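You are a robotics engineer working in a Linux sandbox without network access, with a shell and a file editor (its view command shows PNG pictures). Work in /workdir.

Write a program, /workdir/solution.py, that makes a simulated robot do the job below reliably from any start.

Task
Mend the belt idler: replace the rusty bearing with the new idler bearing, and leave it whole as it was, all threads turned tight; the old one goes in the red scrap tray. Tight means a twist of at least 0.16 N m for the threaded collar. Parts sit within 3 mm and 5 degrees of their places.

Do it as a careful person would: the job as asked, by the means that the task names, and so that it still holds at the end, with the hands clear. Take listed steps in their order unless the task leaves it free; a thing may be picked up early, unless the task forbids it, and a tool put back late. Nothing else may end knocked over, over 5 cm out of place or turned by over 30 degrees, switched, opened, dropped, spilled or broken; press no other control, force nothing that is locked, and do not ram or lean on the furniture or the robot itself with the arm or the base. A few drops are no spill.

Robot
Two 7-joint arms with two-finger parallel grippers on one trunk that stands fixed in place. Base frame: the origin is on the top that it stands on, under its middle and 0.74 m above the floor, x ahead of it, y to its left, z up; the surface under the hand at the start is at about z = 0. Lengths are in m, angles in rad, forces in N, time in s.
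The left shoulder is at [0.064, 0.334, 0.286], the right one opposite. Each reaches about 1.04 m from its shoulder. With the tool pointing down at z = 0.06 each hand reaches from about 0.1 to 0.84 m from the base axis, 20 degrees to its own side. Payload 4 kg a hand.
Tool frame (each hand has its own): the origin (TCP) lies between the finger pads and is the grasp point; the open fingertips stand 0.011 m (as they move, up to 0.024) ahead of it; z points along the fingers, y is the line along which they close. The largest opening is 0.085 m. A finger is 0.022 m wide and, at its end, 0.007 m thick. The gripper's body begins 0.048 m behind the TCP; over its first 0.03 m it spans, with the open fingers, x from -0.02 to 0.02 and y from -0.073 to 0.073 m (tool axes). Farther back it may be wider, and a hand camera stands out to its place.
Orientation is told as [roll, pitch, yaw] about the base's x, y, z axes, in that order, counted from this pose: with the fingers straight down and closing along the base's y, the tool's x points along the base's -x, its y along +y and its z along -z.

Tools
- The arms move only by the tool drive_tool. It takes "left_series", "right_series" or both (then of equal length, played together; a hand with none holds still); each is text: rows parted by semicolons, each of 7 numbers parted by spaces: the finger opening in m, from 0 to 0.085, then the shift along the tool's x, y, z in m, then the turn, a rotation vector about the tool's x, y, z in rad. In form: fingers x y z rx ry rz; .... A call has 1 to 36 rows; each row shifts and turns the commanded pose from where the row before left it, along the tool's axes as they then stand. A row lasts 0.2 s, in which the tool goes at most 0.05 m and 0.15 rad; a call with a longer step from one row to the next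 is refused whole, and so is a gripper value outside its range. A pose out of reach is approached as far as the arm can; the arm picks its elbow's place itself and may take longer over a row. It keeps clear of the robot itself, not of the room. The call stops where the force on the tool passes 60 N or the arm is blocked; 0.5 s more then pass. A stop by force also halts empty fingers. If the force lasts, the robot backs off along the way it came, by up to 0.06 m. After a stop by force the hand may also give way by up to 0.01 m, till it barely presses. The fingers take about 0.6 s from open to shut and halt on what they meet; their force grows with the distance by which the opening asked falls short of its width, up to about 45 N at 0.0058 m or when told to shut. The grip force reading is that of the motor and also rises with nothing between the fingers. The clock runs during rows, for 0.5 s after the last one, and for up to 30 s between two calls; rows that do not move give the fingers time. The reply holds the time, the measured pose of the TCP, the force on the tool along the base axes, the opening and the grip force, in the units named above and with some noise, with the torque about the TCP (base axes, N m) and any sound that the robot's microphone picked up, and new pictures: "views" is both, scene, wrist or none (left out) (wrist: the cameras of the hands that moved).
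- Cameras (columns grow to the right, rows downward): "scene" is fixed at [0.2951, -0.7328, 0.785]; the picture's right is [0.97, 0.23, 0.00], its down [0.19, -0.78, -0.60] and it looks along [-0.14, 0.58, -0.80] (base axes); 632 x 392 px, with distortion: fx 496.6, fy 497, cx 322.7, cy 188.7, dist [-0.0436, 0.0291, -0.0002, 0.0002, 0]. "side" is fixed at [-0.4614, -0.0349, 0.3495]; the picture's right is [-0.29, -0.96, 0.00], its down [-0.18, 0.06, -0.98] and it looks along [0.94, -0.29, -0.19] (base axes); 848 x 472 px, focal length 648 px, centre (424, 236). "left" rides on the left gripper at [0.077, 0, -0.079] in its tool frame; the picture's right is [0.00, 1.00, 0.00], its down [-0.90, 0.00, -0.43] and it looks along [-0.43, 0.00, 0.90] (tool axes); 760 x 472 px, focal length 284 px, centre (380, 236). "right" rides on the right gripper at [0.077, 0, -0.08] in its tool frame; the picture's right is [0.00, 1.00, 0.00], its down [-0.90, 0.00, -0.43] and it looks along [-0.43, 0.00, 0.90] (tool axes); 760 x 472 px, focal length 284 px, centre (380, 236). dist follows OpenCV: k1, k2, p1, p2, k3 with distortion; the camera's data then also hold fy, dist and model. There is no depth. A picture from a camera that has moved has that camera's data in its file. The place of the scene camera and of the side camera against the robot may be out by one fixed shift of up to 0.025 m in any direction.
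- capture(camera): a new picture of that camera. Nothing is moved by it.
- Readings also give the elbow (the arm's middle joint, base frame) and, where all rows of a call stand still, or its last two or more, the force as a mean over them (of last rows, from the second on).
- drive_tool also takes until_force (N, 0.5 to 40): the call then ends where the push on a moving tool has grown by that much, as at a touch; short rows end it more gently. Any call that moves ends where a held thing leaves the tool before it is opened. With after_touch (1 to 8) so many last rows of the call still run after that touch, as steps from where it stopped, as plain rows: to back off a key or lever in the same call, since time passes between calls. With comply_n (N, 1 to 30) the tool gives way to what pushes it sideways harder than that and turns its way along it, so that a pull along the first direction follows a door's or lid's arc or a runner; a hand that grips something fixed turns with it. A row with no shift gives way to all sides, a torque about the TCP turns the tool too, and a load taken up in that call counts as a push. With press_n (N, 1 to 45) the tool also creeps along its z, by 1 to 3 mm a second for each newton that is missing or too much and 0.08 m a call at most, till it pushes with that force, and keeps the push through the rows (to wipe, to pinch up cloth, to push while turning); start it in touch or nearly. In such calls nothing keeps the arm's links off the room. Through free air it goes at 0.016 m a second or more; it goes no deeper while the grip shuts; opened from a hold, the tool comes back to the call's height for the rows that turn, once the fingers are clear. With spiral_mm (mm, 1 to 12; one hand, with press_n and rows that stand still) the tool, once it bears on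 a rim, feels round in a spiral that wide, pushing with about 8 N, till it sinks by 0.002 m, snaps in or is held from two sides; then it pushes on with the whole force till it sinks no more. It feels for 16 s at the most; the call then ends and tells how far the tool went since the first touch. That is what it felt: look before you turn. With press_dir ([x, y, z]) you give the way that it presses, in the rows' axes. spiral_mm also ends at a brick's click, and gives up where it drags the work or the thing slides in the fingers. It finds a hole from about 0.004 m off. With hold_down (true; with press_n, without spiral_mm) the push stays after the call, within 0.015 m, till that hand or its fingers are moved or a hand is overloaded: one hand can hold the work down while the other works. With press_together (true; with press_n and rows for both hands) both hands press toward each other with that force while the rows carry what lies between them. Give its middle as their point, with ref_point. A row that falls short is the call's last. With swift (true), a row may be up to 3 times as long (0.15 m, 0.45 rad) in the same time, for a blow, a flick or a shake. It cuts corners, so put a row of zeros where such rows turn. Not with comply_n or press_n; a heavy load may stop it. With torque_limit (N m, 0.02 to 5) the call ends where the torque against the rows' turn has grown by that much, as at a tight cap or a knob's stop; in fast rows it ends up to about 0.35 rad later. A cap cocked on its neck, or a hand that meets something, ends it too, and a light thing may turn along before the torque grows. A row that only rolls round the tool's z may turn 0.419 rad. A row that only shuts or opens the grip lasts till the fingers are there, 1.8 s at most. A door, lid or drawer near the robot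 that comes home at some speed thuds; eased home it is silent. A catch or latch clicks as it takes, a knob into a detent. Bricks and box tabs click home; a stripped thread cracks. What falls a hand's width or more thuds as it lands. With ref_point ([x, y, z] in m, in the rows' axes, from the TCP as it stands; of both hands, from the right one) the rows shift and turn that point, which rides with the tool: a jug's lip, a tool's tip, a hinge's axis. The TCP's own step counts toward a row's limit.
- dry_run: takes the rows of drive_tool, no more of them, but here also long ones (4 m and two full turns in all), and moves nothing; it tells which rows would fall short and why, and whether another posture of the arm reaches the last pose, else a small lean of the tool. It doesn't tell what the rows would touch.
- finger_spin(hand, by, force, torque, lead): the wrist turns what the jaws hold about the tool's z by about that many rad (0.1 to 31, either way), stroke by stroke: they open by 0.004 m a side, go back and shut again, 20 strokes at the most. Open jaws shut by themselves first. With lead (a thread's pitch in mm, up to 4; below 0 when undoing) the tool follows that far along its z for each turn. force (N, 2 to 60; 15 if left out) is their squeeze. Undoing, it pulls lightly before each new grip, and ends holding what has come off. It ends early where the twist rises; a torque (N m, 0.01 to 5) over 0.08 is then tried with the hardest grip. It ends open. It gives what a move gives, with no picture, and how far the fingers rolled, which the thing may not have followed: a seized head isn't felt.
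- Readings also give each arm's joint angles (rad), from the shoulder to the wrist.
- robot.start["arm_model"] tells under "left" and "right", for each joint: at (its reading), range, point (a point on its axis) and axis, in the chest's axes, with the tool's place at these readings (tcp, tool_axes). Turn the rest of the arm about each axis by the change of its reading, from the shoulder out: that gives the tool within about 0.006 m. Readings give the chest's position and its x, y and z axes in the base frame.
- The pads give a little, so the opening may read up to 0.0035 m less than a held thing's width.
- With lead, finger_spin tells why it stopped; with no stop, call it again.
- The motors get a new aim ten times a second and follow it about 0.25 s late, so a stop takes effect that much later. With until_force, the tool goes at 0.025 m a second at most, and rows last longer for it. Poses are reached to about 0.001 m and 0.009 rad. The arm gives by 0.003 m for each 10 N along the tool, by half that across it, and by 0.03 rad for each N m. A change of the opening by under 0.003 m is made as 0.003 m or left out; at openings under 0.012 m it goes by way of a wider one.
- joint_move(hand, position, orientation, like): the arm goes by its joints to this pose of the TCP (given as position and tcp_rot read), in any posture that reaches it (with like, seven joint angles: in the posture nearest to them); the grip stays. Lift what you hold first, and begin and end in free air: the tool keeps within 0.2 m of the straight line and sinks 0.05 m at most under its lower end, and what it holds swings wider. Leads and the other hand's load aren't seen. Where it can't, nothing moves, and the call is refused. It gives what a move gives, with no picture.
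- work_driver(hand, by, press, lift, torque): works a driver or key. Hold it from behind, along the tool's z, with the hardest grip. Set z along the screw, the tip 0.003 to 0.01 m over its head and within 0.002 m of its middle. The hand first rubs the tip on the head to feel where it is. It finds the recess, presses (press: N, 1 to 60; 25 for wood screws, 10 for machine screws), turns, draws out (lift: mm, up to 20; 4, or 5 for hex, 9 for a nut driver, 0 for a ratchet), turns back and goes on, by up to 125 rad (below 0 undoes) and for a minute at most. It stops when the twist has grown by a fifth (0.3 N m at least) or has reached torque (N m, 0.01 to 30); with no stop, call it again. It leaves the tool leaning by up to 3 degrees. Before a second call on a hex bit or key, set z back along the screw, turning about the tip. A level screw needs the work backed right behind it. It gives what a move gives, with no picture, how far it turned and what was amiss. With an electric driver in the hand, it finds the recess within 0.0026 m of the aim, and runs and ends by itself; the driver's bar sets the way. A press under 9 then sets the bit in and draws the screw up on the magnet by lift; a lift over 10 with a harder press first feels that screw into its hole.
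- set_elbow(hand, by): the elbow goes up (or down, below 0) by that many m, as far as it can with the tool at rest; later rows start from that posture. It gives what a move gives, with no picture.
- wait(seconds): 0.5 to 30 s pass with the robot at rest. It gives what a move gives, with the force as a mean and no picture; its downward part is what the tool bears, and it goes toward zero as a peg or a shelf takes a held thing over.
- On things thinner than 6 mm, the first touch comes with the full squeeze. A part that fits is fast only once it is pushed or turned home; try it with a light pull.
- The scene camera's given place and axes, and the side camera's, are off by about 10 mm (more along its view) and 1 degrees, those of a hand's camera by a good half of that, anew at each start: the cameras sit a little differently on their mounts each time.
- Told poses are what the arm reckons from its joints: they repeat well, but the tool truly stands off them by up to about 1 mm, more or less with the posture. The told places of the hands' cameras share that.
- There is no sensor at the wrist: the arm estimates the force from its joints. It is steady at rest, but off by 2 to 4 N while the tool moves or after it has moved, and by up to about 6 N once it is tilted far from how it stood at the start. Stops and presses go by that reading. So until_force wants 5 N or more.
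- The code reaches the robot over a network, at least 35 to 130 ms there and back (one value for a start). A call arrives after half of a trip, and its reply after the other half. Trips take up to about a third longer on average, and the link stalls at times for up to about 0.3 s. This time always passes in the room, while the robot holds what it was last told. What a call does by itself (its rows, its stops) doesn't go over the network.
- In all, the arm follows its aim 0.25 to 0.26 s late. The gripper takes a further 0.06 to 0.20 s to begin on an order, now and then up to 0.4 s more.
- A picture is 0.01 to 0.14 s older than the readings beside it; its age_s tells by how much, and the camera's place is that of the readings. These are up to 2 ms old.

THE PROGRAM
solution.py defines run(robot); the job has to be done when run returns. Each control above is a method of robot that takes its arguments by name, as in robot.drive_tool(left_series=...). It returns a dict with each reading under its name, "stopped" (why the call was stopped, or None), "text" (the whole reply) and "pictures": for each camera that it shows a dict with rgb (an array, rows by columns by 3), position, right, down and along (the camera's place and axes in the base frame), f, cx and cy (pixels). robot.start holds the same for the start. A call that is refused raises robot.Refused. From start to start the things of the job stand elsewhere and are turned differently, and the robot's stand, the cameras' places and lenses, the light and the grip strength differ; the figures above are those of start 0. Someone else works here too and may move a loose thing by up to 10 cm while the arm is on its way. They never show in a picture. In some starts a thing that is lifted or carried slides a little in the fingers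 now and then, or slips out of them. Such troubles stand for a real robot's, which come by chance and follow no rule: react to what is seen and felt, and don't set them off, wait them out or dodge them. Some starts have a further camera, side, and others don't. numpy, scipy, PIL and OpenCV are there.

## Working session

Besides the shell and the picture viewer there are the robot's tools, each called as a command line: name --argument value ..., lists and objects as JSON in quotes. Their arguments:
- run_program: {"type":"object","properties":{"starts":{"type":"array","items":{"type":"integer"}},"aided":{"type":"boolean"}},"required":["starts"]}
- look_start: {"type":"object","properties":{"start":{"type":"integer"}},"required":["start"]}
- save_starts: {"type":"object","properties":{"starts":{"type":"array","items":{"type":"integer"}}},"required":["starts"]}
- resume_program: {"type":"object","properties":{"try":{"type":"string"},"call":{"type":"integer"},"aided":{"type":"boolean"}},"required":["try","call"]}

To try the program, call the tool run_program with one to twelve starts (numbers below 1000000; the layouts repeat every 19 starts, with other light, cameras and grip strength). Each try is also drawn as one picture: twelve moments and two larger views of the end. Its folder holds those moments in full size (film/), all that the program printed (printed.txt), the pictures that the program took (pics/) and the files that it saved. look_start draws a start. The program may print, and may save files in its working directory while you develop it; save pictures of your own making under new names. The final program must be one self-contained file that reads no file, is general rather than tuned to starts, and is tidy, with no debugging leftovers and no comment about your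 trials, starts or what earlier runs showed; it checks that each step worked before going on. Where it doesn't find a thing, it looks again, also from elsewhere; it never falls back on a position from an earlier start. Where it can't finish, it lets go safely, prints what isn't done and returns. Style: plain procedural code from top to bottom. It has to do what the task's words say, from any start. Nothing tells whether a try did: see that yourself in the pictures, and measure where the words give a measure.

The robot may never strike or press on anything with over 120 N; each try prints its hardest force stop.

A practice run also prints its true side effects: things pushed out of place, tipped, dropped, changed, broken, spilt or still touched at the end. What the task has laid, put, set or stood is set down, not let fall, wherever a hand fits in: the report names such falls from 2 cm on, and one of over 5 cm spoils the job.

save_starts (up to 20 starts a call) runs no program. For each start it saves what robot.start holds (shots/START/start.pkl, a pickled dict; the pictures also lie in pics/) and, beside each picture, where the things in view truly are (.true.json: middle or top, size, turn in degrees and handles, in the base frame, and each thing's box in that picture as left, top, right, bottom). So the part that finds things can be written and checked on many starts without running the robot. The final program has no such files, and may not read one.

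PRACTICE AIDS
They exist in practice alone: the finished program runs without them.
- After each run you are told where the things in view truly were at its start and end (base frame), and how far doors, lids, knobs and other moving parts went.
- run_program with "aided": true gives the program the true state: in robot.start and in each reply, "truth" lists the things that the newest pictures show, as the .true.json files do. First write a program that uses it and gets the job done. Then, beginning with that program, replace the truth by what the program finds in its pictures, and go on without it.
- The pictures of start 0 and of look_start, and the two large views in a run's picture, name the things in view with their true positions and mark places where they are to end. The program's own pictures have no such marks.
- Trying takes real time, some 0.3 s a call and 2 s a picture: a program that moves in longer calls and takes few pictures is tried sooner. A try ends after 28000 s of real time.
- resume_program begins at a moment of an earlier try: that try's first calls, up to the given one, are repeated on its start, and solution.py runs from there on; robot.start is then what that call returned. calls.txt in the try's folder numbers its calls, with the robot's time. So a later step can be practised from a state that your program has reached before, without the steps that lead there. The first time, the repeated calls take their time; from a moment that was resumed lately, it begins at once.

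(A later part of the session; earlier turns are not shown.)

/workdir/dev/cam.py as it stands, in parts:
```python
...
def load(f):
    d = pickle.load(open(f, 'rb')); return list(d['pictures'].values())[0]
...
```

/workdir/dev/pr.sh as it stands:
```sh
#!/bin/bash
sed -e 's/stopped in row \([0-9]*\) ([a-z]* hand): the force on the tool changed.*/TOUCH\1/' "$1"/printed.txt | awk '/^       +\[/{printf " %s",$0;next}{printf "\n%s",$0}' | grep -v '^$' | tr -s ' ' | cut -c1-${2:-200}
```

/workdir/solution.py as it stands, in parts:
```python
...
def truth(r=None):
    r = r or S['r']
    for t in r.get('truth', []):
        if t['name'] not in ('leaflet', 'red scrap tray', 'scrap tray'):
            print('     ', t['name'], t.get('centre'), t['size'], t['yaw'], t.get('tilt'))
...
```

View /workdir/view/m1.png

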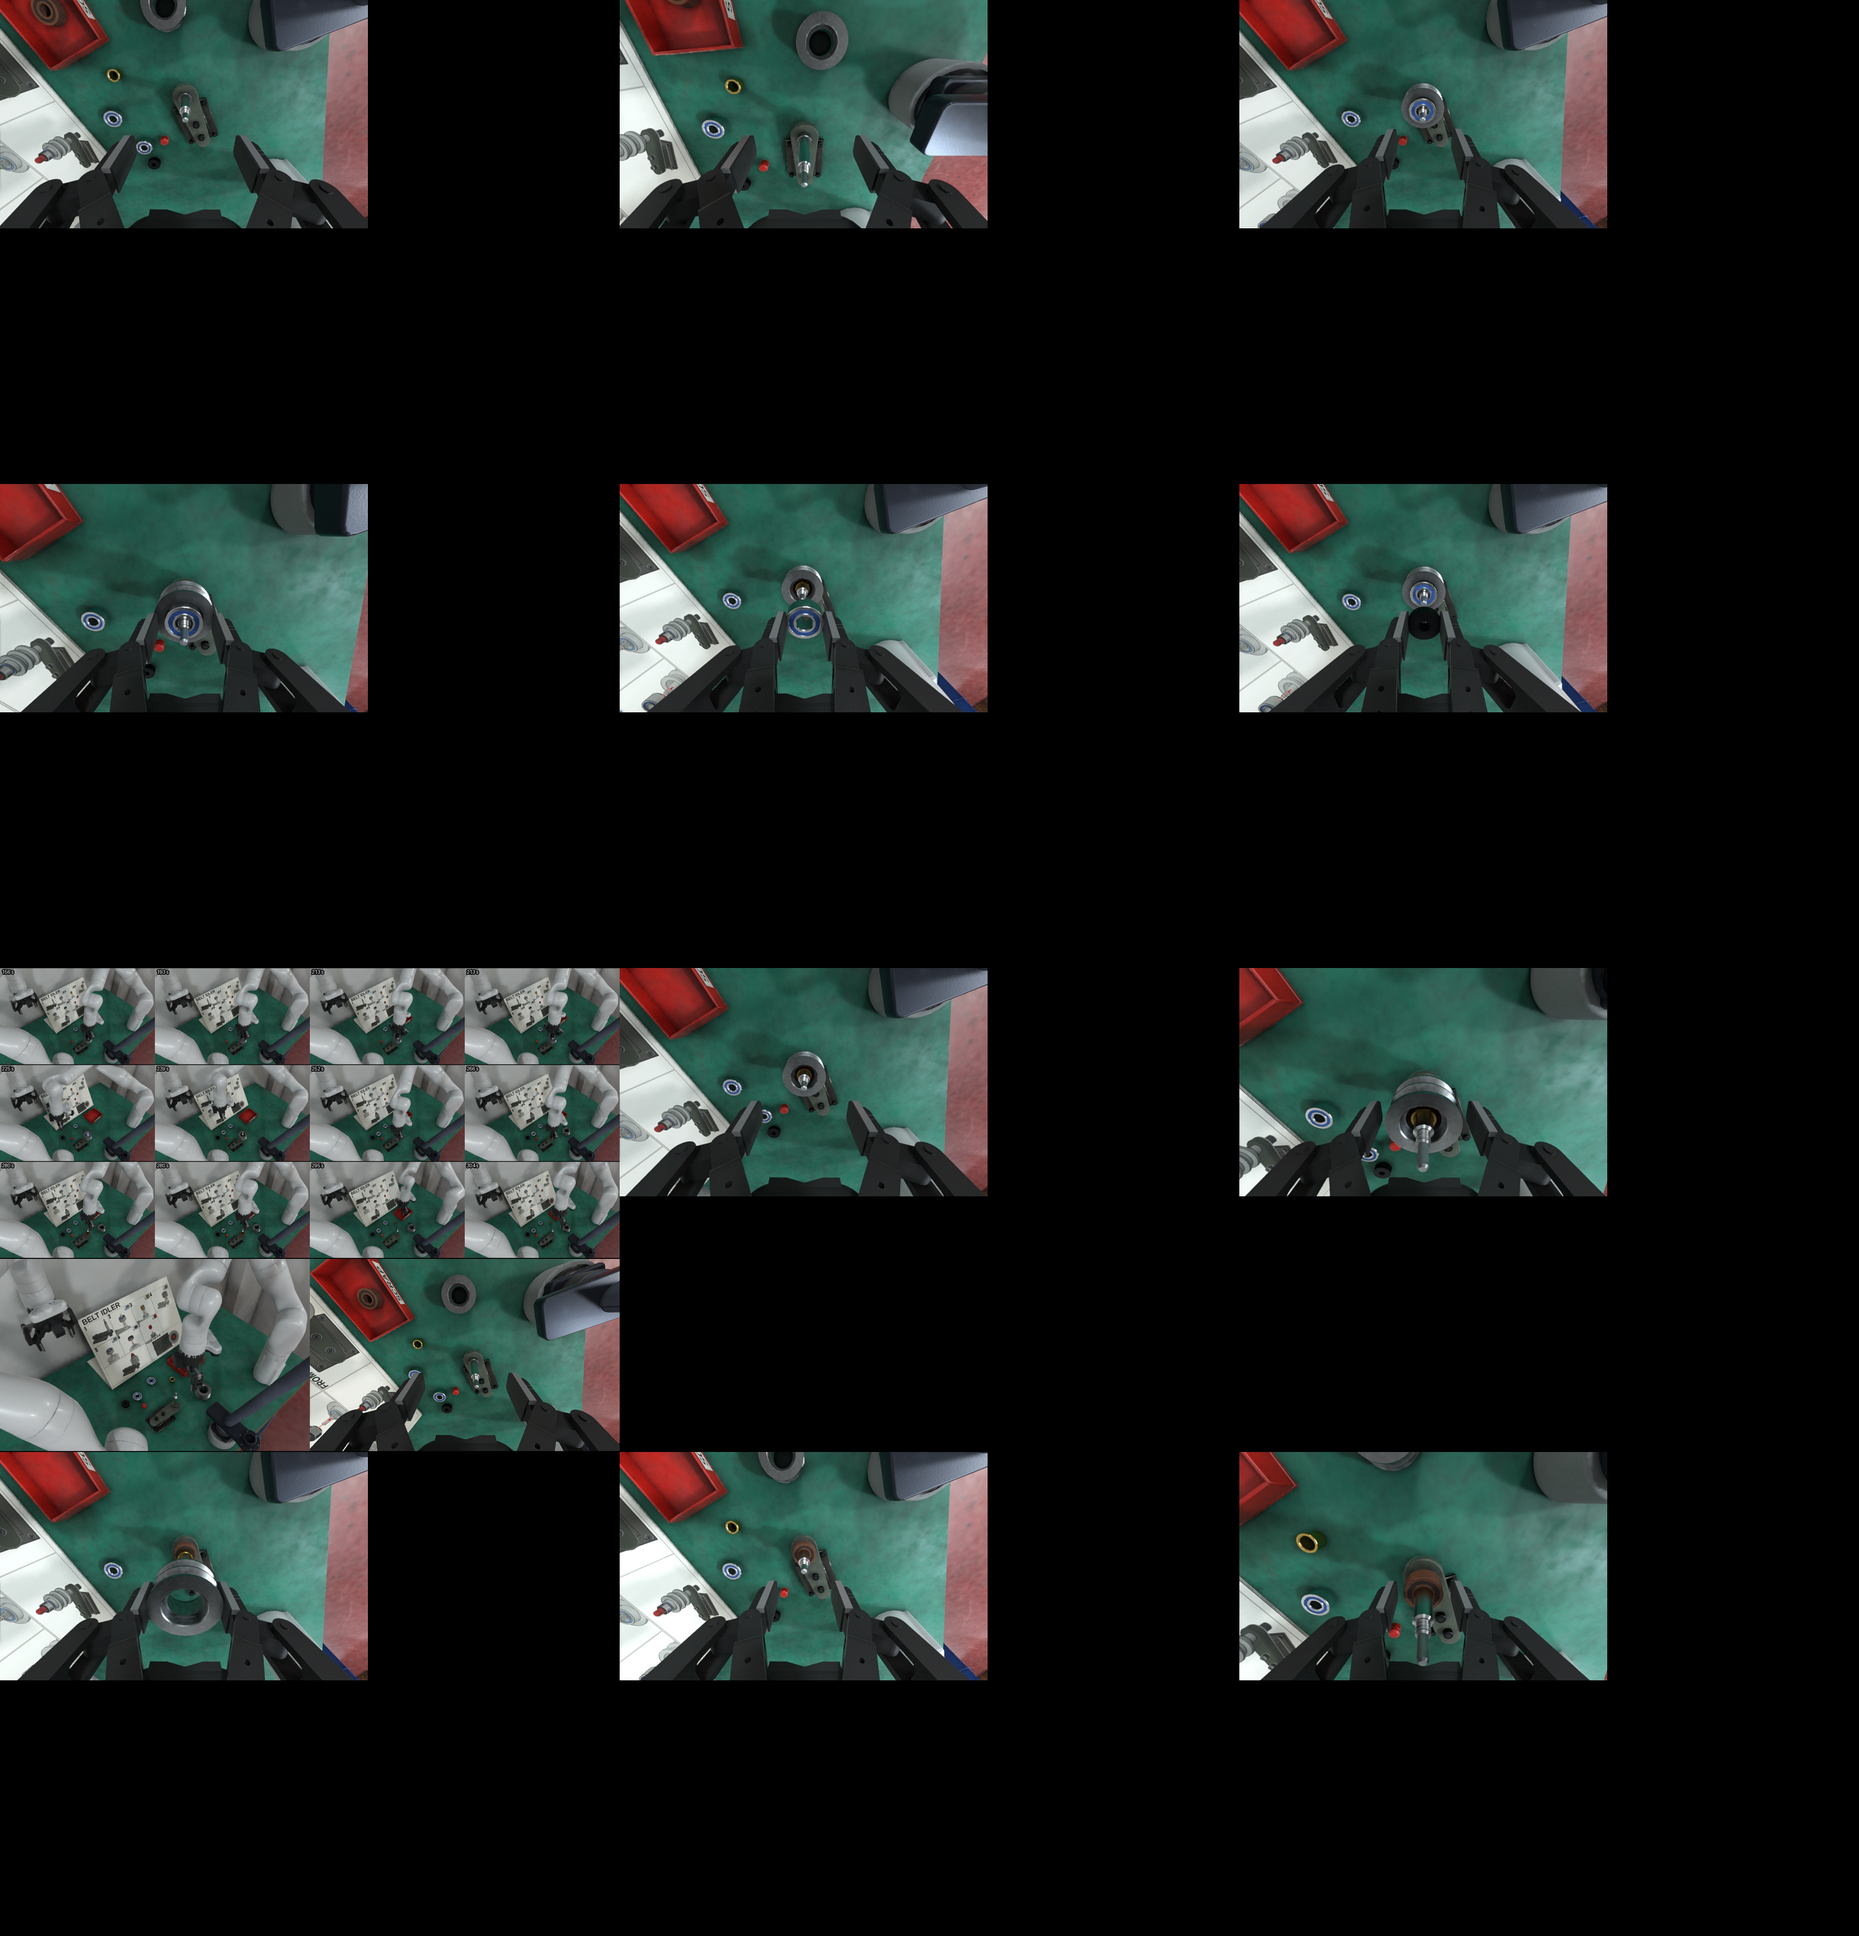

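```bash
cd /workdir; python3 - <<'E'
import pickle, numpy as np
for s in range(19):
    d=pickle.load(open(f'shots/{s}/start.pkl','rb'))
    out=[]
    for h,sy in(('left',.334),('right',-.334)):
        p=np.array(d[h+'_position']); e=np.array(d[h+'_elbow']); q=d[h+'_joint angles']
        az=np.arctan2(p[1]-sy,p[0]-.064); fa=np.arctan2(p[1]-e[1],p[0]-e[0])
        out.append('%s p%s yaw%.2f az%.2f fa%.2f q3 %.2f q7 %.2f c %.2f'%(h[0],np.round(p,2),d[h+'_tcp_rot'][2],az,fa,q[2],q[6],(q[6]+fa)%(2*np.pi)))
    print(s,*out,list(d['pictures']))
d=pickle.load(open('shots/0/start.pkl','rb'))
print(d['arm_model']['left'])
print({k:v for k,v in d['pictures']['scene'].items() if k!='rgb'})
print({k:v for k,v in d['pictures']['left'].items() if k!='rgb'})
E
ls runs/013_start10/pics | head; cat runs/013_start10/pics/$(ls runs/013_start10/pics | grep json | head -1); grep -o "q \[[^]]*\]" runs/003_start10/printed.txt | head -20
```

```text
0 l p[ 0.46 -0.02  0.36] yaw0.00 az-0.73 fa-0.72 q3 0.04 q7 2.44 c 1.72 r p[ 0.41 -0.43  0.4 ] yaw0.00 az-0.27 fa-0.44 q3 1.15 q7 -2.68 c 3.16 ['scene', 'right', 'left', 'side']
1 l p[0.47 0.39 0.32] yaw-0.00 az0.13 fa0.35 q3 0.81 q7 -2.77 c 3.86 r p[0.38 0.02 0.37] yaw0.00 az0.85 fa0.85 q3 0.02 q7 2.31 c 3.16 ['scene', 'right', 'left', 'side']
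2 l p[0.43 0.52 0.32] yaw0.00 az0.46 fa0.57 q3 0.45 q7 -2.55 c 4.30 r p[0.37 0.03 0.37] yaw0.00 az0.86 fa0.86 q3 0.01 q7 2.30 c 3.16 ['scene', 'right', 'left', 'side']
3 l p[0.39 0.46 0.34] yaw-0.00 az0.38 fa0.42 q3 0.45 q7 -2.70 c 4.00 r p[0.38 0.01 0.31] yaw0.00 az0.83 fa0.84 q3 -0.01 q7 2.33 c 3.17 ['scene', 'right', 'left', 'side']
4 l p[ 0.46 -0.06  0.4 ] yaw0.00 az-0.79 fa-0.84 q3 -0.14 q7 2.32 c 1.48 r p[ 0.41 -0.57  0.31] yaw0.00 az-0.60 fa-0.71 q3 0.44 q7 -2.41 c 3.16 ['scene', 'right', 'left', 'side']
5 l p[ 0.54 -0.05  0.3 ] yaw0.00 az-0.67 fa-0.70 q3 -0.04 q7 2.46 c 1.77 r p[ 0.43 -0.62  0.3 ] yaw0.00 az-0.66 fa-0.78 q3 0.41 q7 -2.33 c 3.17 ['scene', 'right', 'left', 'side']
6 l p[0.54 0.06 0.31] yaw-0.00 az-0.52 fa-0.67 q3 -0.37 q7 2.50 c 1.83 r p[ 0.45 -0.3   0.34] yaw-0.00 az0.08 fa0.66 q3 -1.48 q7 2.49 c 3.16 ['scene', 'right', 'left', 'side']
7 l p[ 0.46 -0.    0.37] yaw0.00 az-0.70 fa-0.77 q3 -0.17 q7 2.39 c 1.62 r p[ 0.4  -0.59  0.34] yaw0.00 az-0.65 fa-0.72 q3 0.32 q7 -2.40 c 3.16 ['scene', 'right', 'left', 'side']
8 l p[0.45 0.31 0.33] yaw0.00 az-0.07 fa-0.58 q3 -1.37 q7 2.58 c 2.01 r p[ 0.45 -0.07  0.37] yaw0.00 az0.59 fa0.69 q3 -0.28 q7 2.48 c 3.16 ['scene', 'right', 'left', 'side']
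9 l p[0.4  0.23 0.32] yaw0.00 az-0.29 fa-1.04 q3 1.34 q7 2.12 c 1.08 r p[ 0.43 -0.17  0.34] yaw-0.00 az0.42 fa0.67 q3 -0.85 q7 2.49 c 3.16 ['scene', 'right', 'left', 'side']
10 l p[0.45 0.3  0.31] yaw0.00 az-0.08 fa-0.64 q3 -1.39 q7 2.52 c 1.87 r p[ 0.44 -0.13  0.3 ] yaw0.00 az0.50 fa0.73 q3 -0.67 q7 2.43 c 3.16 ['scene', 'right', 'left', 'side']
11 l p[ 0.46 -0.05  0.4 ] yaw0.00 az-0.77 fa-0.78 q3 0.00 q7 2.38 c 1.60 r p[ 0.42 -0.51  0.35] yaw0.00 az-0.45 fa-0.64 q3 0.81 q7 -2.48 c 3.16 ['scene', 'right', 'left', 'side']
12 l p[0.54 0.03 0.32] yaw-0.00 az-0.56 fa-0.68 q3 -0.31 q7 2.48 c 1.80 r p[ 0.33 -0.32  0.4 ] yaw-0.00 az0.07 fa0.61 q3 1.04 q7 2.55 c 3.16 ['scene', 'right', 'left', 'side']
13 l p[0.38 0.26 0.37] yaw-0.00 az-0.24 fa-0.99 q3 -1.84 q7 2.17 c 1.19 r p[ 0.44 -0.13  0.34] yaw0.00 az0.49 fa0.71 q3 -0.71 q7 2.45 c 3.16 ['scene', 'right', 'left', 'side']
14 l p[ 0.37 -0.07  0.4 ] yaw0.00 az-0.92 fa-0.99 q3 -0.20 q7 2.17 c 1.18 r p[ 0.41 -0.63  0.32] yaw0.00 az-0.72 fa-0.84 q3 0.41 q7 -2.29 c 3.16 ['scene', 'right', 'left', 'side']
15 l p[ 0.46 -0.03  0.4 ] yaw0.00 az-0.74 fa-0.75 q3 -0.00 q7 2.41 c 1.66 r p[ 0.41 -0.47  0.3 ] yaw0.00 az-0.38 fa-0.57 q3 0.84 q7 -2.54 c 3.17 ['scene', 'right', 'left', 'side']
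16 l p[0.44 0.32 0.35] yaw0.00 az-0.03 fa-0.25 q3 -0.92 q7 2.92 c 2.67 r p[ 0.37 -0.04  0.39] yaw-0.00 az0.75 fa0.77 q3 -0.07 q7 2.38 c 3.16 ['scene', 'right', 'left', 'side']
17 l p[0.39 0.24 0.34] yaw0.00 az-0.29 fa-1.04 q3 1.31 q7 2.12 c 1.09 r p[ 0.44 -0.14  0.31] yaw-0.00 az0.48 fa0.70 q3 -0.65 q7 2.46 c 3.16 ['scene', 'right', 'left', 'side']
18 l p[ 0.45 -0.08  0.36] yaw0.00 az-0.82 fa-0.80 q3 0.06 q7 2.36 c 1.55 r p[ 0.38 -0.5   0.34] yaw0.00 az-0.48 fa-0.55 q3 0.57 q7 -2.57 c 3.16 ['scene', 'right', 'left', 'side']
{'at': [0.73286, 0.54, 0.03979, 0.94824, -0.02077, 1.65318, 2.44032], 'range': [[-3.05433, 3.05433], [-2.19911, 2.19911], [-3.05433, 3.05433], [0.03491, 2.53073], [-3.05433, 3.05433], [-2.04204, 2.04204], [-3.05433, 3.05433]], 'point': [[0.06, 0.33, -0.1283], [0.0636, 0.334, 0.0], [0.1482, 0.2664, 0.1805], [0.2245, 0.1891, 0.3608], [0.3792, 0.0504, 0.378], [0.4598, -0.0178, 0.3867], [0.4598, -0.018, 0.2193]], 'axis': [[0.0, 0.0, -1.0], [0.669, 0.7433, 0.0], [0.3821, -0.3439, 0.8577], [0.6432, 0.7655, 0.0204], [0.7619, -0.6424, 0.0829], [0.6446, 0.7645, -0.0002], [0.0003, -0.0005, -1.0]], 'slides': [False, False, False, False, False, False, False], 'tcp': [0.4598, -0.0181, 0.0772], 'tool_axes': [[-1.0, -0.0007, -0.0003], [-0.0007, 1.0, -0.0005], [0.0003, -0.0005, -1.0]]}
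{'position': array([ 0.2951, -0.7328,  0.785 ]), 'right': array([0.9727, 0.232 , 0.    ]), 'down': array([ 0.1857, -0.7786, -0.5994]), 'along': array([-0.1391,  0.583 , -0.8005]), 'f': 496.6, 'cx': 322.7, 'cy': 188.7, 'fy': 497.0, 'dist': array([-0.0436,  0.0291, -0.0002,  0.0002,  0.    ]), 'model': 'radial', 'age_s': 0.122}
{'position': array([ 0.3834, -0.018 ,  0.4429]), 'right': array([-2.0e-04,  1.0e+00, -2.5e-03]), 'down': array([0.9023, 0.0013, 0.4312]), 'along': array([ 0.4312, -0.0021, -0.9023]), 'f': 283.9, 'cx': 380.0, 'cy': 236.0, 'age_s': 0.092}
294_right.json
294_right.png
307_right.json
307_right.png
{"position": [0.1539, -0.0103, 0.2246], "right": [-0.931, 0.365, -0.0058], "down": [0.3288, 0.8453, 0.4213], "along": [0.1587, 0.3903, -0.9069], "f": 283.9, "cx": 380.0, "cy": 236.0, "age_s": 0.034}q [0.155, -0.044, -0.796, 1.96, 0.251, 1.051, 2.077]
q [0.374, 0.129, -0.641, 2.208, 0.801, 0.709, 1.555]
q [0.787, 0.522, -0.635, 1.712, 0.93, 1.091, 1.3]
q [0.829, 0.618, -0.569, 1.813, 1.061, 0.955, 1.134]
q [0.588, 0.358, -0.539, 2.26, 1.169, 0.674, 1.08]
q [-0.052, 0.328, -1.216, 2.011, 0.368, 1.038, 1.799]
q [0.464, 0.773, -1.377, 1.772, 0.785, 1.293, 2.679]
q [0.515, 0.845, -1.276, 1.861, 0.894, 1.159, 2.59]
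q [0.286, 0.745, -1.388, 2.121, 0.869, 1.058, 2.573]
q [0.18, 0.843, -1.246, 2.527, 1.899, 0.628, 1.792]
q [0.185, 0.707, -1.574, 2.026, 0.761, 1.225, 2.642]
```

```bash
cd /workdir; cat dev/e9.py; dev/pr.sh runs/012_start10 170 | tail -32; cat dev/e10.py; dev/pr.sh runs/013_start10 170 | tail -40
```

```text
def pick(h,R,xy,z,op):
    go(h,[*xy,0.10],R,op=op,quiet=True)
    go(h,[*xy,z+0.02],R,quiet=True)
    go(h,[*xy,z],R,quiet=True)
    grip(h,0)
def tc():
    print('       ', [(t['centre'], t['yaw'], t['tilt']) for t in S['r'].get('truth', []) if 'collar' in t['name']])
def run(robot):
    init(robot)
    h='right'
    R=rot_of([0,0,1.2])
    X,Y=0.1808,0.060
    grip(h,0.075)
    go(h,[X,Y,0.14],R,quiet=True)
    go(h,[X,Y,0.125],R,op=0.018,quiet=True)
    rel(h,[(0,0,0.002)]*14,'topb',until_force=25); tr('idler bearing')
    go(h,[X,Y,0.15],R,quiet=True)
    go(h,[0.33,0.121,0.15],R,quiet=True)
    for k in range(3):
        pick(h,R,[0.3305,0.121],0.0255,0.045)
        r=go(h,[0.33,0.121,0.155],R); tc()
        if r[h+'_opening']>0.025: break
    r=go(h,[X,Y,0.155],R)
    if r[h+'_opening']<0.025: return
    R=rot_of([0,0,1.7])
    go(h,[X,Y,0.147],R,quiet=True)
    go(h,[X,Y,0.142],R)
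    rel(h,[(0,0,0.002)]*16,'collar',until_force=7); tc()
    rel(h,[(0,0,0.002)],'pre'); tc()
    for i in range(14):
        r=rel(h,[(0,0,0,0.4)]*8,'turn%d'%i,torque_limit=0.35); tc()
        if r['stopped']: break
        z=r[h+'_position'][2]
        S['open'][h]=0.04
        rel(h,[(0,0,0)]+[(0,0,0,-0.4)]*8,'back')
        S['open'][h]=0
        rel(h,[(0,0,0)],'shut')
    snap(h,'c0')
grip t395.6 [180.6 60.4 72.3] [ 0. -0.002 1.199] Ft [ 0.6 1. -0.2] Tz -0.01 op 0.0751 0.0 
topb t401.2 [180.6 60.1 112.7] [-0.003 0. 1.206] Ft [-0.2 0.7 -1. ] Tz -0.25 op 0.0177 0.0 TOUCH13 [([0.18, 0.06, 0.08], 0)]
grip t407.9 [330.7 120.7 25.8] [-0.002 -0.002 1.199] Ft [-0.3 0.3 -0.4] Tz -0.24 op 0.0291 43.6 
go [ t409.5 [331.2 121.2 155.7] [0.009 0. 1.197] Ft [0.1 1.3 0.8] Tz -0.07 op 0.0291 43.3 [([0.33, 0.121, 0.137], 125.0, 1)]
go [ t411.1 [181. 59.7 154.4] [-0.002 0.002 1.197] Ft [-1.3 0.4 0.7] Tz -0.19 op 0.0291 44.7 
go [ t413.2 [181.1 60.2 141.7] [-0.005 -0.002 1.7 ] Ft [-0.3 0.8 0.6] Tz -0.18 op 0.0291 43.7 
collar t416.6 [180.6 60.2 120. ] [-0.005 0. 1.702] Ft [-1.6 0.2 -0.1] Tz -0.11 op 0.0291 44.4 TOUCH14 [([0.18, 0.06, 0.101], 153.0, 0)]
pre t417.4 [180.6 60.2 120. ] [-0.005 0. 1.702] Ft [-0.5 0.4 -4.8] Tz -0.11 op 0.0291 44.1 [([0.18, 0.06, 0.101], 153.0, 0)]
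turn0 t420.1 [180.4 59.8 119.2] [-0.002 0.003 -1.504] Ft [-2.8 -2. -3.5] Tz -0.17 op 0.0291 43.7 [([0.18, 0.06, 0.101], -31.0, 0)]
back t423.6 [182.2 61.4 118.1] [-0.002 -0.007 1.696] Ft [-0.5 0.4 0.6] Tz -0.2 op 0.0403 0.0 
shut t424.8 [180.6 60.4 118.5] [-0.003 -0.005 1.7 ] Ft [ 0.2 1.9 -0.6] Tz -0.2 op 0.0296 44.0 
turn1 t427.5 [180.4 59.5 117.7] [-1.000e-03 0.000e+00 -1.504e+00] Ft [-3.6 -0. 0.1] Tz -0.22 op 0.0296 44.1 [([0.18, 0.06, 0.1], 146.0, 0)]
back t431.4 [181.3 60.3 118. ] [-0.005 -0.005 1.701] Ft [-1.6 1.2 0.3] Tz -0.11 op 0.04 0.1 
shut t432.4 [180.5 60.3 117.8] [-0.004 -0.004 1.701] Ft [-1.3 2.3 -0.1] Tz 0.07 op 0.0299 44.4 
turn2 t435.1 [180.3 59.9 117. ] [ 0.002 0. -1.504] Ft [-3.7 2.2 -0.5] Tz -0.13 op 0.0296 44.1 [([0.18, 0.06, 0.099], -37.0, 0)]
back t439.1 [180.3 60. 118.2] [-0.002 -0.004 1.7 ] Ft [-1.9 0.8 0.2] Tz -0.1 op 0.0403 0.0 
shut t440.1 [180.5 60. 118.3] [-0.002 -0.004 1.7 ] Ft [-2.1 0.1 0.1] Tz -0.15 op 0.0299 43.5 
turn3 t443.8 [180.2 59.9 117.4] [ 0. 0.003 -1.499] Ft [-0.2 -0.4 -0.6] Tz -0.21 op 0.0299 44.2 [([0.18, 0.06, 0.098], 140.0, 0)]
back t447.1 [181. 60.6 118. ] [ 0. -0.003 1.7 ] Ft [0.5 1.6 0.9] Tz -0.28 op 0.0403 0.1 
shut t448.3 [180.4 59.7 117.9] [-0.002 -0.002 1.7 ] Ft [ 1. -0.2 -0. ] Tz -0.14 op 0.0299 44.1 
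turn4 t451.0 [180.5 60.2 117.1] [ 0.002 0.005 -1.506] Ft [-0. 3.3 1. ] Tz -0.1 op 0.0299 43.8 [([0.18, 0.06, 0.098], -44.0, 0)]
back t454.4 [180.7 60.1 118.1] [ 0. -0.004 1.705] Ft [-1.5 -1.2 0.6] Tz -0.32 op 0.0403 0.1 
shut t455.5 [180.7 60.1 118.1] [ 0. -0.003 1.701] Ft [-1.1 -1.4 0.6] Tz -0.3 op 0.0296 44.2 
turn5 t460.1 [180.5 60. 117.1] [ 1.000e-03 5.000e-03 -1.499e+00] Ft [-1.4 -0.8 3.7] Tz -0.22 op 0.0296 43.8 [([0.18, 0.06, 0.097], 132.0, 0)]
back t463.9 [180.5 59.7 117.5] [-0.004 -0.005 1.697] Ft [ 0.3 0.1 -0. ] Tz -0.16 op 0.0403 0.0 
shut t465.1 [180.8 59.7 117.6] [-0.004 -0.005 1.697] Ft [-0.2 -0.9 -0.6] Tz -0.08 op 0.0296 43.3 
turn6 t467.8 [180.5 60.3 116.8] [ 0.002 0.003 -1.504] Ft [-1.1 3.7 -0.1] Tz -0.11 op 0.0296 43.9 [([0.18, 0.06, 0.096], -51.0, 0)]
back t471.0 [181.1 60.1 117.8] [ 0. -0.004 1.7 ] Ft [-1.5 0.3 -0.7] Tz -0.25 op 0.0403 0.0 
shut t472.0 [180.7 60. 117.7] [ 0. -0.004 1.7 ] Ft [-0.4 1.5 -0.1] Tz -0.19 op 0.0296 43.5 
turn7 t474.8 [180.3 59.9 118. ] [ 0.002 -0.002 -1.164] Ft [-2.7 0.8 -2.1] Tz -0.35 op 0.0296 44.1 stopped in row 8 (right hand): the torque grew by the amount asked; the 
def pick(h,R,xy,z,op):
    go(h,[*xy,0.10],R,op=op,quiet=True)
    go(h,[*xy,z+0.02],R,quiet=True)
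    go(h,[*xy,z],R,quiet=True)
    grip(h,0)
def tc():
    print('       ', [(t['centre'], t['yaw'], t['tilt']) for t in S['r'].get('truth', []) if 'collar' in t['name']])
def run(robot):
    init(robot)
    h='right'
    S['open'][h]=0
    R=rot_of([0,0,1.2])
    X,Y=0.1808,0.060
    for i in range(14):
        r=rel(h,[(0,0,0,0.03),(0,0,0),(0,0,0)],'tw%d'%i); tc()
    grip(h,0.04); tc()
    go(h,[X,Y,0.15],None,quiet=True)
    go(h,[0.259,0.141,0.15],rot_of([0,0,0]),quiet=True)
    go(h,[0.259,0.141,0.15],R,quiet=True)
    for k in range(3):
        pick(h,R,[0.2595,0.141],0.0255,0.03)
        r=go(h,[0.259,0.141,0.15],R); tr('cap')
        if r[h+'_opening']>0.012: break
    go(h,[X,Y,0.15],R,quiet=True)
    go(h,[X,Y,0.145],R,quiet=True)
    snap(h,'k0')
    go(h,[X,Y,0.141],R)
    rel(h,[(0,0,0.002)]*10,'cap',until_force=6); tr('cap')
    for i in range(7):
        rel(h,[(0,0,0.002)],'cap%d'%i); tr('cap')
    grip(h,0.03); tr('cap')
    go(h,[X,Y,0.15],R,op=0.03,quiet=True)
    snap(h,'k1')
    grip(h,0.0)
    rel(h,[(0,0,0.002)]*10,'captop',until_force=10); tr('cap')
    go(h,[X,Y,0.2],R,quiet=True)
tw0 t475.9 [180.2 60. 117.9] [ 0.002 0.003 -1.18 ] Ft [-1.7 0.9 -3.1] Tz 0.06 op 0.0296 44.3 [([0.18, 0.06, 0.095], 165.0, 0)]
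tw1 t477.1 [180.2 60.1 117.9] [ 0.002 0.004 -1.21 ] Ft [-1.3 0.9 -2.3] Tz 0.03 op 0.0296 44.0 [([0.18, 0.06, 0.095], 164.0, 0)]
tw2 t478.3 [180.1 60.2 117.9] [ 0.003 0.003 -1.237] Ft [-0.3 1.1 -3.9] Tz 0.06 op 0.0296 43.8 [([0.18, 0.06, 0.095], 163.0, 0)]
tw3 t479.4 [180.1 60.2 117.9] [ 0.003 0.003 -1.265] Ft [-0.6 -0.1 -2.7] Tz -0.01 op 0.0296 43.3 [([0.18, 0.06, 0.095], 162.0, 0)]
tw4 t480.6 [180.2 60.3 117.8] [-0.002 0.002 -1.299] Ft [ 0.3 0.1 -3. ] Tz -0.01 op 0.0296 43.7 [([0.18, 0.06, 0.095], 160.0, 0)]
tw5 t481.8 [180.2 60.3 117.8] [-0.002 0.002 -1.325] Ft [-1.7 -0. -3.7] Tz 0.16 op 0.0296 43.7 [([0.18, 0.06, 0.095], 159.0, 0)]
tw6 t483.0 [180.2 60.3 117.8] [ 0.000e+00 1.000e-03 -1.356e+00] Ft [-1.2 0.8 -2.8] Tz 0.05 op 0.0296 43.3 [([0.18, 0.06, 0.095], 157.0, 0)]
tw7 t484.2 [180.2 60.3 117.8] [ 0.000e+00 1.000e-03 -1.388e+00] Ft [ 0. -0.1 1.5] Tz 0.1 op 0.0296 43.5 [([0.18, 0.06, 0.095], 155.0, 0)]
tw8 t485.3 [180.2 60.3 117.8] [ 0. 0.002 -1.414] Ft [0.1 0.3 0.6] Tz 0.08 op 0.0296 44.0 [([0.18, 0.06, 0.095], 154.0, 0)]
tw9 t486.5 [180.2 60.3 117.8] [ 0. 0.002 -1.445] Ft [-0. 1. 1.] Tz -0.04 op 0.0296 44.0 [([0.18, 0.06, 0.095], 152.0, 0)]
tw10 t487.7 [180.2 60.4 117.8] [ 0. 0.002 -1.473] Ft [0.5 0.2 0.5] Tz 0.23 op 0.0291 43.5 [([0.18, 0.06, 0.095], 152.0, 0)]
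tw11 t488.9 [180.3 60.6 117.9] [ 0. 0.003 -1.499] Ft [-0.2 0.1 0.7] Tz 0.33 op 0.0296 43.6 [([0.18, 0.06, 0.095], 152.0, 0)]
tw12 t490.0 [180.3 60.7 117.9] [ 0. 0.004 -1.53 ] Ft [-0.1 0.1 -0.3] Tz 0.26 op 0.0296 43.9 [([0.18, 0.06, 0.095], 152.0, 0)]
tw13 t491.2 [180.3 60.8 117.9] [ 0. 0.004 -1.564] Ft [ 0.2 -0.5 -0.6] Tz 0.29 op 0.0296 43.9 [([0.18, 0.06, 0.095], 152.0, 0)]
grip t492.2 [180.3 60.7 117.8] [ 0. 0.004 -1.572] Ft [-0. -0.9 -0.1] Tz -0.08 op 0.0408 0.1 [([0.18, 0.06, 0.095], 152.0, 0)]
grip t503.1 [259.3 141.5 26.7] [ 0. -0.007 1.197] Ft [-1.5 0.5 0.4] Tz -0.26 op 0.0169 43.6 
go [ t504.4 [259.1 141.3 149.6] [0.002 0. 1.206] Ft [-0.3 0.5 2. ] Tz -0.21 op 0.0169 43.5 [([0.258, 0.141, 0.13], 0)]
go [ t507.4 [181.2 60.2 140.4] [ 0. -0.002 1.206] Ft [-0.3 0.2 -0.6] Tz -0.05 op 0.0169 43.5 
cap t509.1 [180.9 60.8 136.2] [ 0. -0.002 1.206] Ft [-0.7 0.4 -0.3] Tz -0.27 op 0.0169 44.0 TOUCH5 [([0.18, 0.06, 0.117], 0)]
cap0 t509.8 [180.9 60.6 134.4] [ 0. -0.002 1.206] Ft [-0. 0.2 1.3] Tz -0.2 op 0.0169 43.9 [([0.18, 0.06, 0.115], 0)]
cap1 t510.6 [180.8 60.9 132.1] [ 0. -0.002 1.206] Ft [-0.2 -0.2 1.1] Tz -0.16 op 0.0169 44.1 [([0.18, 0.06, 0.113], 0)]
cap2 t511.4 [180.6 60.5 130.9] [ 0. -0.002 1.206] Ft [ 0.3 -0.7 -0.6] Tz -0.21 op 0.0169 43.2 [([0.18, 0.06, 0.112], 0)]
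cap3 t512.1 [180.6 60.6 130.8] [ 0. -0.003 1.206] Ft [ 0.9 -0.9 -3.9] Tz -0.22 op 0.0169 43.9 [([0.18, 0.06, 0.112], 0)]
cap4 t512.9 [180.6 60.6 130.7] [ 0. -0.003 1.206] Ft [ 2.3 -1.2 -8.4] Tz -0.23 op 0.0169 43.9 [([0.18, 0.06, 0.112], 0)]
cap5 t513.7 [180.6 60.6 130.6] [-0.002 -0.003 1.206] Ft [ 3.6 -1.4 -12.6] Tz -0.2 op 0.0169 43.9 [([0.18, 0.06, 0.111], 0)]
cap6 t514.5 [180.6 60.4 129.6] [-0.002 -0.003 1.206] Ft [ 3.9 -1. -15.8] Tz -0.19 op 0.0169 44.0 ['heard: snap'] [([0.18, 0.06, 0.111], 0)]
grip t515.9 [180.7 60.4 129.5] [-0.002 -0.002 1.204] Ft [-1. -0.3 -0.2] Tz -0.21 op 0.0299 0.1 [([0.18, 0.06, 0.111], 0)]
grip t518.1 [180.9 60.4 143.1] [0.002 0.005 1.197] Ft [-1.2 1.2 0.2] Tz -0.05 op 0.0 35.4 
captop t519.5 [181.1 60.8 142.2] [0.002 0.005 1.197] Ft [-0.6 -0.3 -1.5] Tz -0.13 op 0.0 34.4 TOUCH4 [([0.18, 0.06, 0.111], 0)]
```

```bash
cd /workdir; cat > dev/s1.py <<'E'
import numpy as np, cv2, json, pickle, time
from types import SimpleNamespace
from scipy.spatial.transform import Rotation
SIDE = {'left': 1, 'right': -1}
SHOULDER = {h: np.array([0.064, 0.334 * s, 0.286]) for h, s in SIDE.items()}
DOWN = np.diag([-1.0, 1.0, -1.0])
job = SimpleNamespace()
def wrap(a): return (a + np.pi) % (2 * np.pi) - np.pi
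def axes(yaw, lean=0.0, roll=0.0): return Rotation.from_euler('xyz', [roll, lean, yaw]).as_matrix() @ DOWN
def reading(hand, name): return np.array(job.reply[f'{hand}_{name}'], float)
def bearing_from(hand, p):
    d = np.asarray(p)[:2] - SHOULDER[hand][:2]; return np.arctan2(d[1], d[0])
def wrist_angle(hand): return np.pi - SIDE[hand] * reading(hand, 'joint angles')[6]
def here(hand):
    roll, lean, yaw = reading(hand, 'tcp_rot'); return np.array([*reading(hand, 'position'), yaw, lean])
def unwound(hand, goal):
    goal = np.array(goal, float)
    forearm = here(hand)[3] - wrist_angle(hand)
    az = bearing_from(hand, goal)
    goal[3] = forearm + wrap(az - forearm) + (goal[3] - az) % (2 * np.pi)
    return goal
def rows_along(hand, path, step=0.04, turn=0.14):
    roll, lean, yaw = reading(hand, 'tcp_rot')
    last = here(hand); frame = axes(yaw, lean, roll); rows = []
    for pose in path:
        d = pose - last
        n = int(max(np.linalg.norm(d[:3]) / step, np.hypot(d[3], d[4]) / turn)) + 1
        for k in range(1, n + 1):
            nxt = axes(*(last + d * k / n)[3:])
            rows.append([*(frame.T @ d[:3] / n), *Rotation.from_matrix(frame.T @ nxt).as_rotvec()])
            frame = nxt
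        last = pose
    return rows
def series(hand, rows): return {f'{hand}_series': '; '.join(' '.join(f'{v:.6f}' for v in [job.jaws[hand], *r]) for r in rows)}
def drive(hand, rows, **kw):
    for i in range(0, len(rows), 36):
        job.reply = job.robot.drive_tool(**series(hand, rows[i:i + 36]), **kw)
        if job.reply['stopped']: break
    return job.reply['stopped']
def log(hand, tag):
    p = here(hand); e = reading(hand, 'elbow')
    print(tag, hand[0], 't%.1f' % job.reply['clock'], np.round(p, 3), 'w %.2f' % wrist_angle(hand), 'swivel %.2f' % wrap(p[3] - wrist_angle(hand) - bearing_from(hand, p)), 'elbow', np.round(e, 2), job.reply['stopped'] or '', [k for k in job.reply if 'short' in k] or '')
def go(hand, goal, tag='go'):
    g = unwound(hand, goal)
    r = job.robot.dry_run(**series(hand, rows_along(hand, [g], 0.2, 0.5)))
    if 'every row' not in r['text']:
        print(tag, 'DRY', np.round(g, 3), r['text'][:300]); return False
    drive(hand, rows_along(hand, [g]))
    log(hand, tag); return True
def snap(hand, name):
    r = job.robot.capture(camera=hand)
    pic = dict(r['pictures'][hand]); pic['truth'] = r.get('truth'); pic['pose'] = here(hand); pic['hand'] = hand
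    job.pics[name] = pic
    for t in r.get('truth', []):
        if 'centre' in t and (t['name'] != 'idler bearing' or t['centre'][2] < 0.02): job.truth[t['name']] = t
def run(robot):
    t0 = time.time()
    job.robot, job.reply, job.jaws, job.pics, job.truth = robot, robot.start, {'left': 0.085, 'right': 0.085}, {}, {}
    for t in robot.start['truth']:
        if 'centre' in t and (t['name'] != 'idler bearing' or t['centre'][2] < 0.02): job.truth[t['name']] = t
    for k, v in robot.start['pictures'].items(): job.pics['start_' + k] = dict(v, hand=k)
    order = sorted(SIDE, key=lambda h: SIDE[h] * here(h)[1])
    for h in order:
        log(h, 'start')
        p = [0.25, 0.16 * SIDE[h], 0.36]
        go(h, [*p, bearing_from(h, p) + np.clip(wrist_angle(h), 1.2, 2 * np.pi - 1.2), 0], 'sv')
    for h in order:
        p = [0.25, 0.16 * SIDE[h], 0.36]
        snap(h, 'sv0_' + h)
        go(h, [*p, bearing_from(h, p) + np.pi, 0], 'sv')
        job.reply = robot.set_elbow(hand=h, by=0.3); log(h, 'elbow')
        snap(h, 'sv1_' + h)
    cap = np.array(job.truth['grease cap']['centre'])
    h = max(SIDE, key=lambda h: -abs(np.linalg.norm(cap[:2] - SHOULDER[h][:2]) - 0.47))
    o = 'left' if h == 'right' else 'right'
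    p = [0.25, 0.5 * SIDE[o], 0.36]
    go(o, [*p, bearing_from(o, p) + np.pi, 0], 'rest')
    az = bearing_from(h, cap)
    for i, (z, w) in enumerate([(0.30, np.pi), (0.24, 4.7), (0.165, 5.5), (0.165, 5.5 - np.pi / 2), (0.165, 5.5 - np.pi), (0.165, 5.5 - 1.5 * np.pi), (0.24, 1.57)]):
        if go(h, [cap[0] + 0.002, cap[1] - 0.001, z, az + w, 0], 'cal'):
            drive(h, [[0] * 6]); snap(h, 'cal%d' % i)
    if 'idler bearing' in job.truth:
        b = np.array(job.truth['idler bearing']['centre'])
        for hh in SIDE:
            for lean in (0, 0.25, 0.5):
                s = ''
                for w in np.arange(0.5, 6, 0.75):
                    if hh != h: continue
                    g = unwound(hh, [b[0], b[1], 0.026, bearing_from(hh, b) + w, lean])
                    up = g.copy(); up[:3] -= 0.14 * axes(g[3], g[4])[:, 2]
                    r = robot.dry_run(**series(hh, rows_along(hh, [up, g], 0.1, 0.5)))
                    s += 'ok ' if 'every row' in r['text'] else '-- '
                    if 'every row' not in r['text']: why = r['text']
                if s: print('pick', hh, lean, s, why[:200] if '-' in s else '')
    for v in job.pics.values(): v['rgb'] = cv2.imencode('.png', v['rgb'])[1]
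    pickle.dump(dict(pics=job.pics, truth=job.truth, main=h), open('data.pkl', 'wb'))
    print('real', time.time() - t0)
E
cp dev/s1.py solution.py
```

```text
(no output)
```

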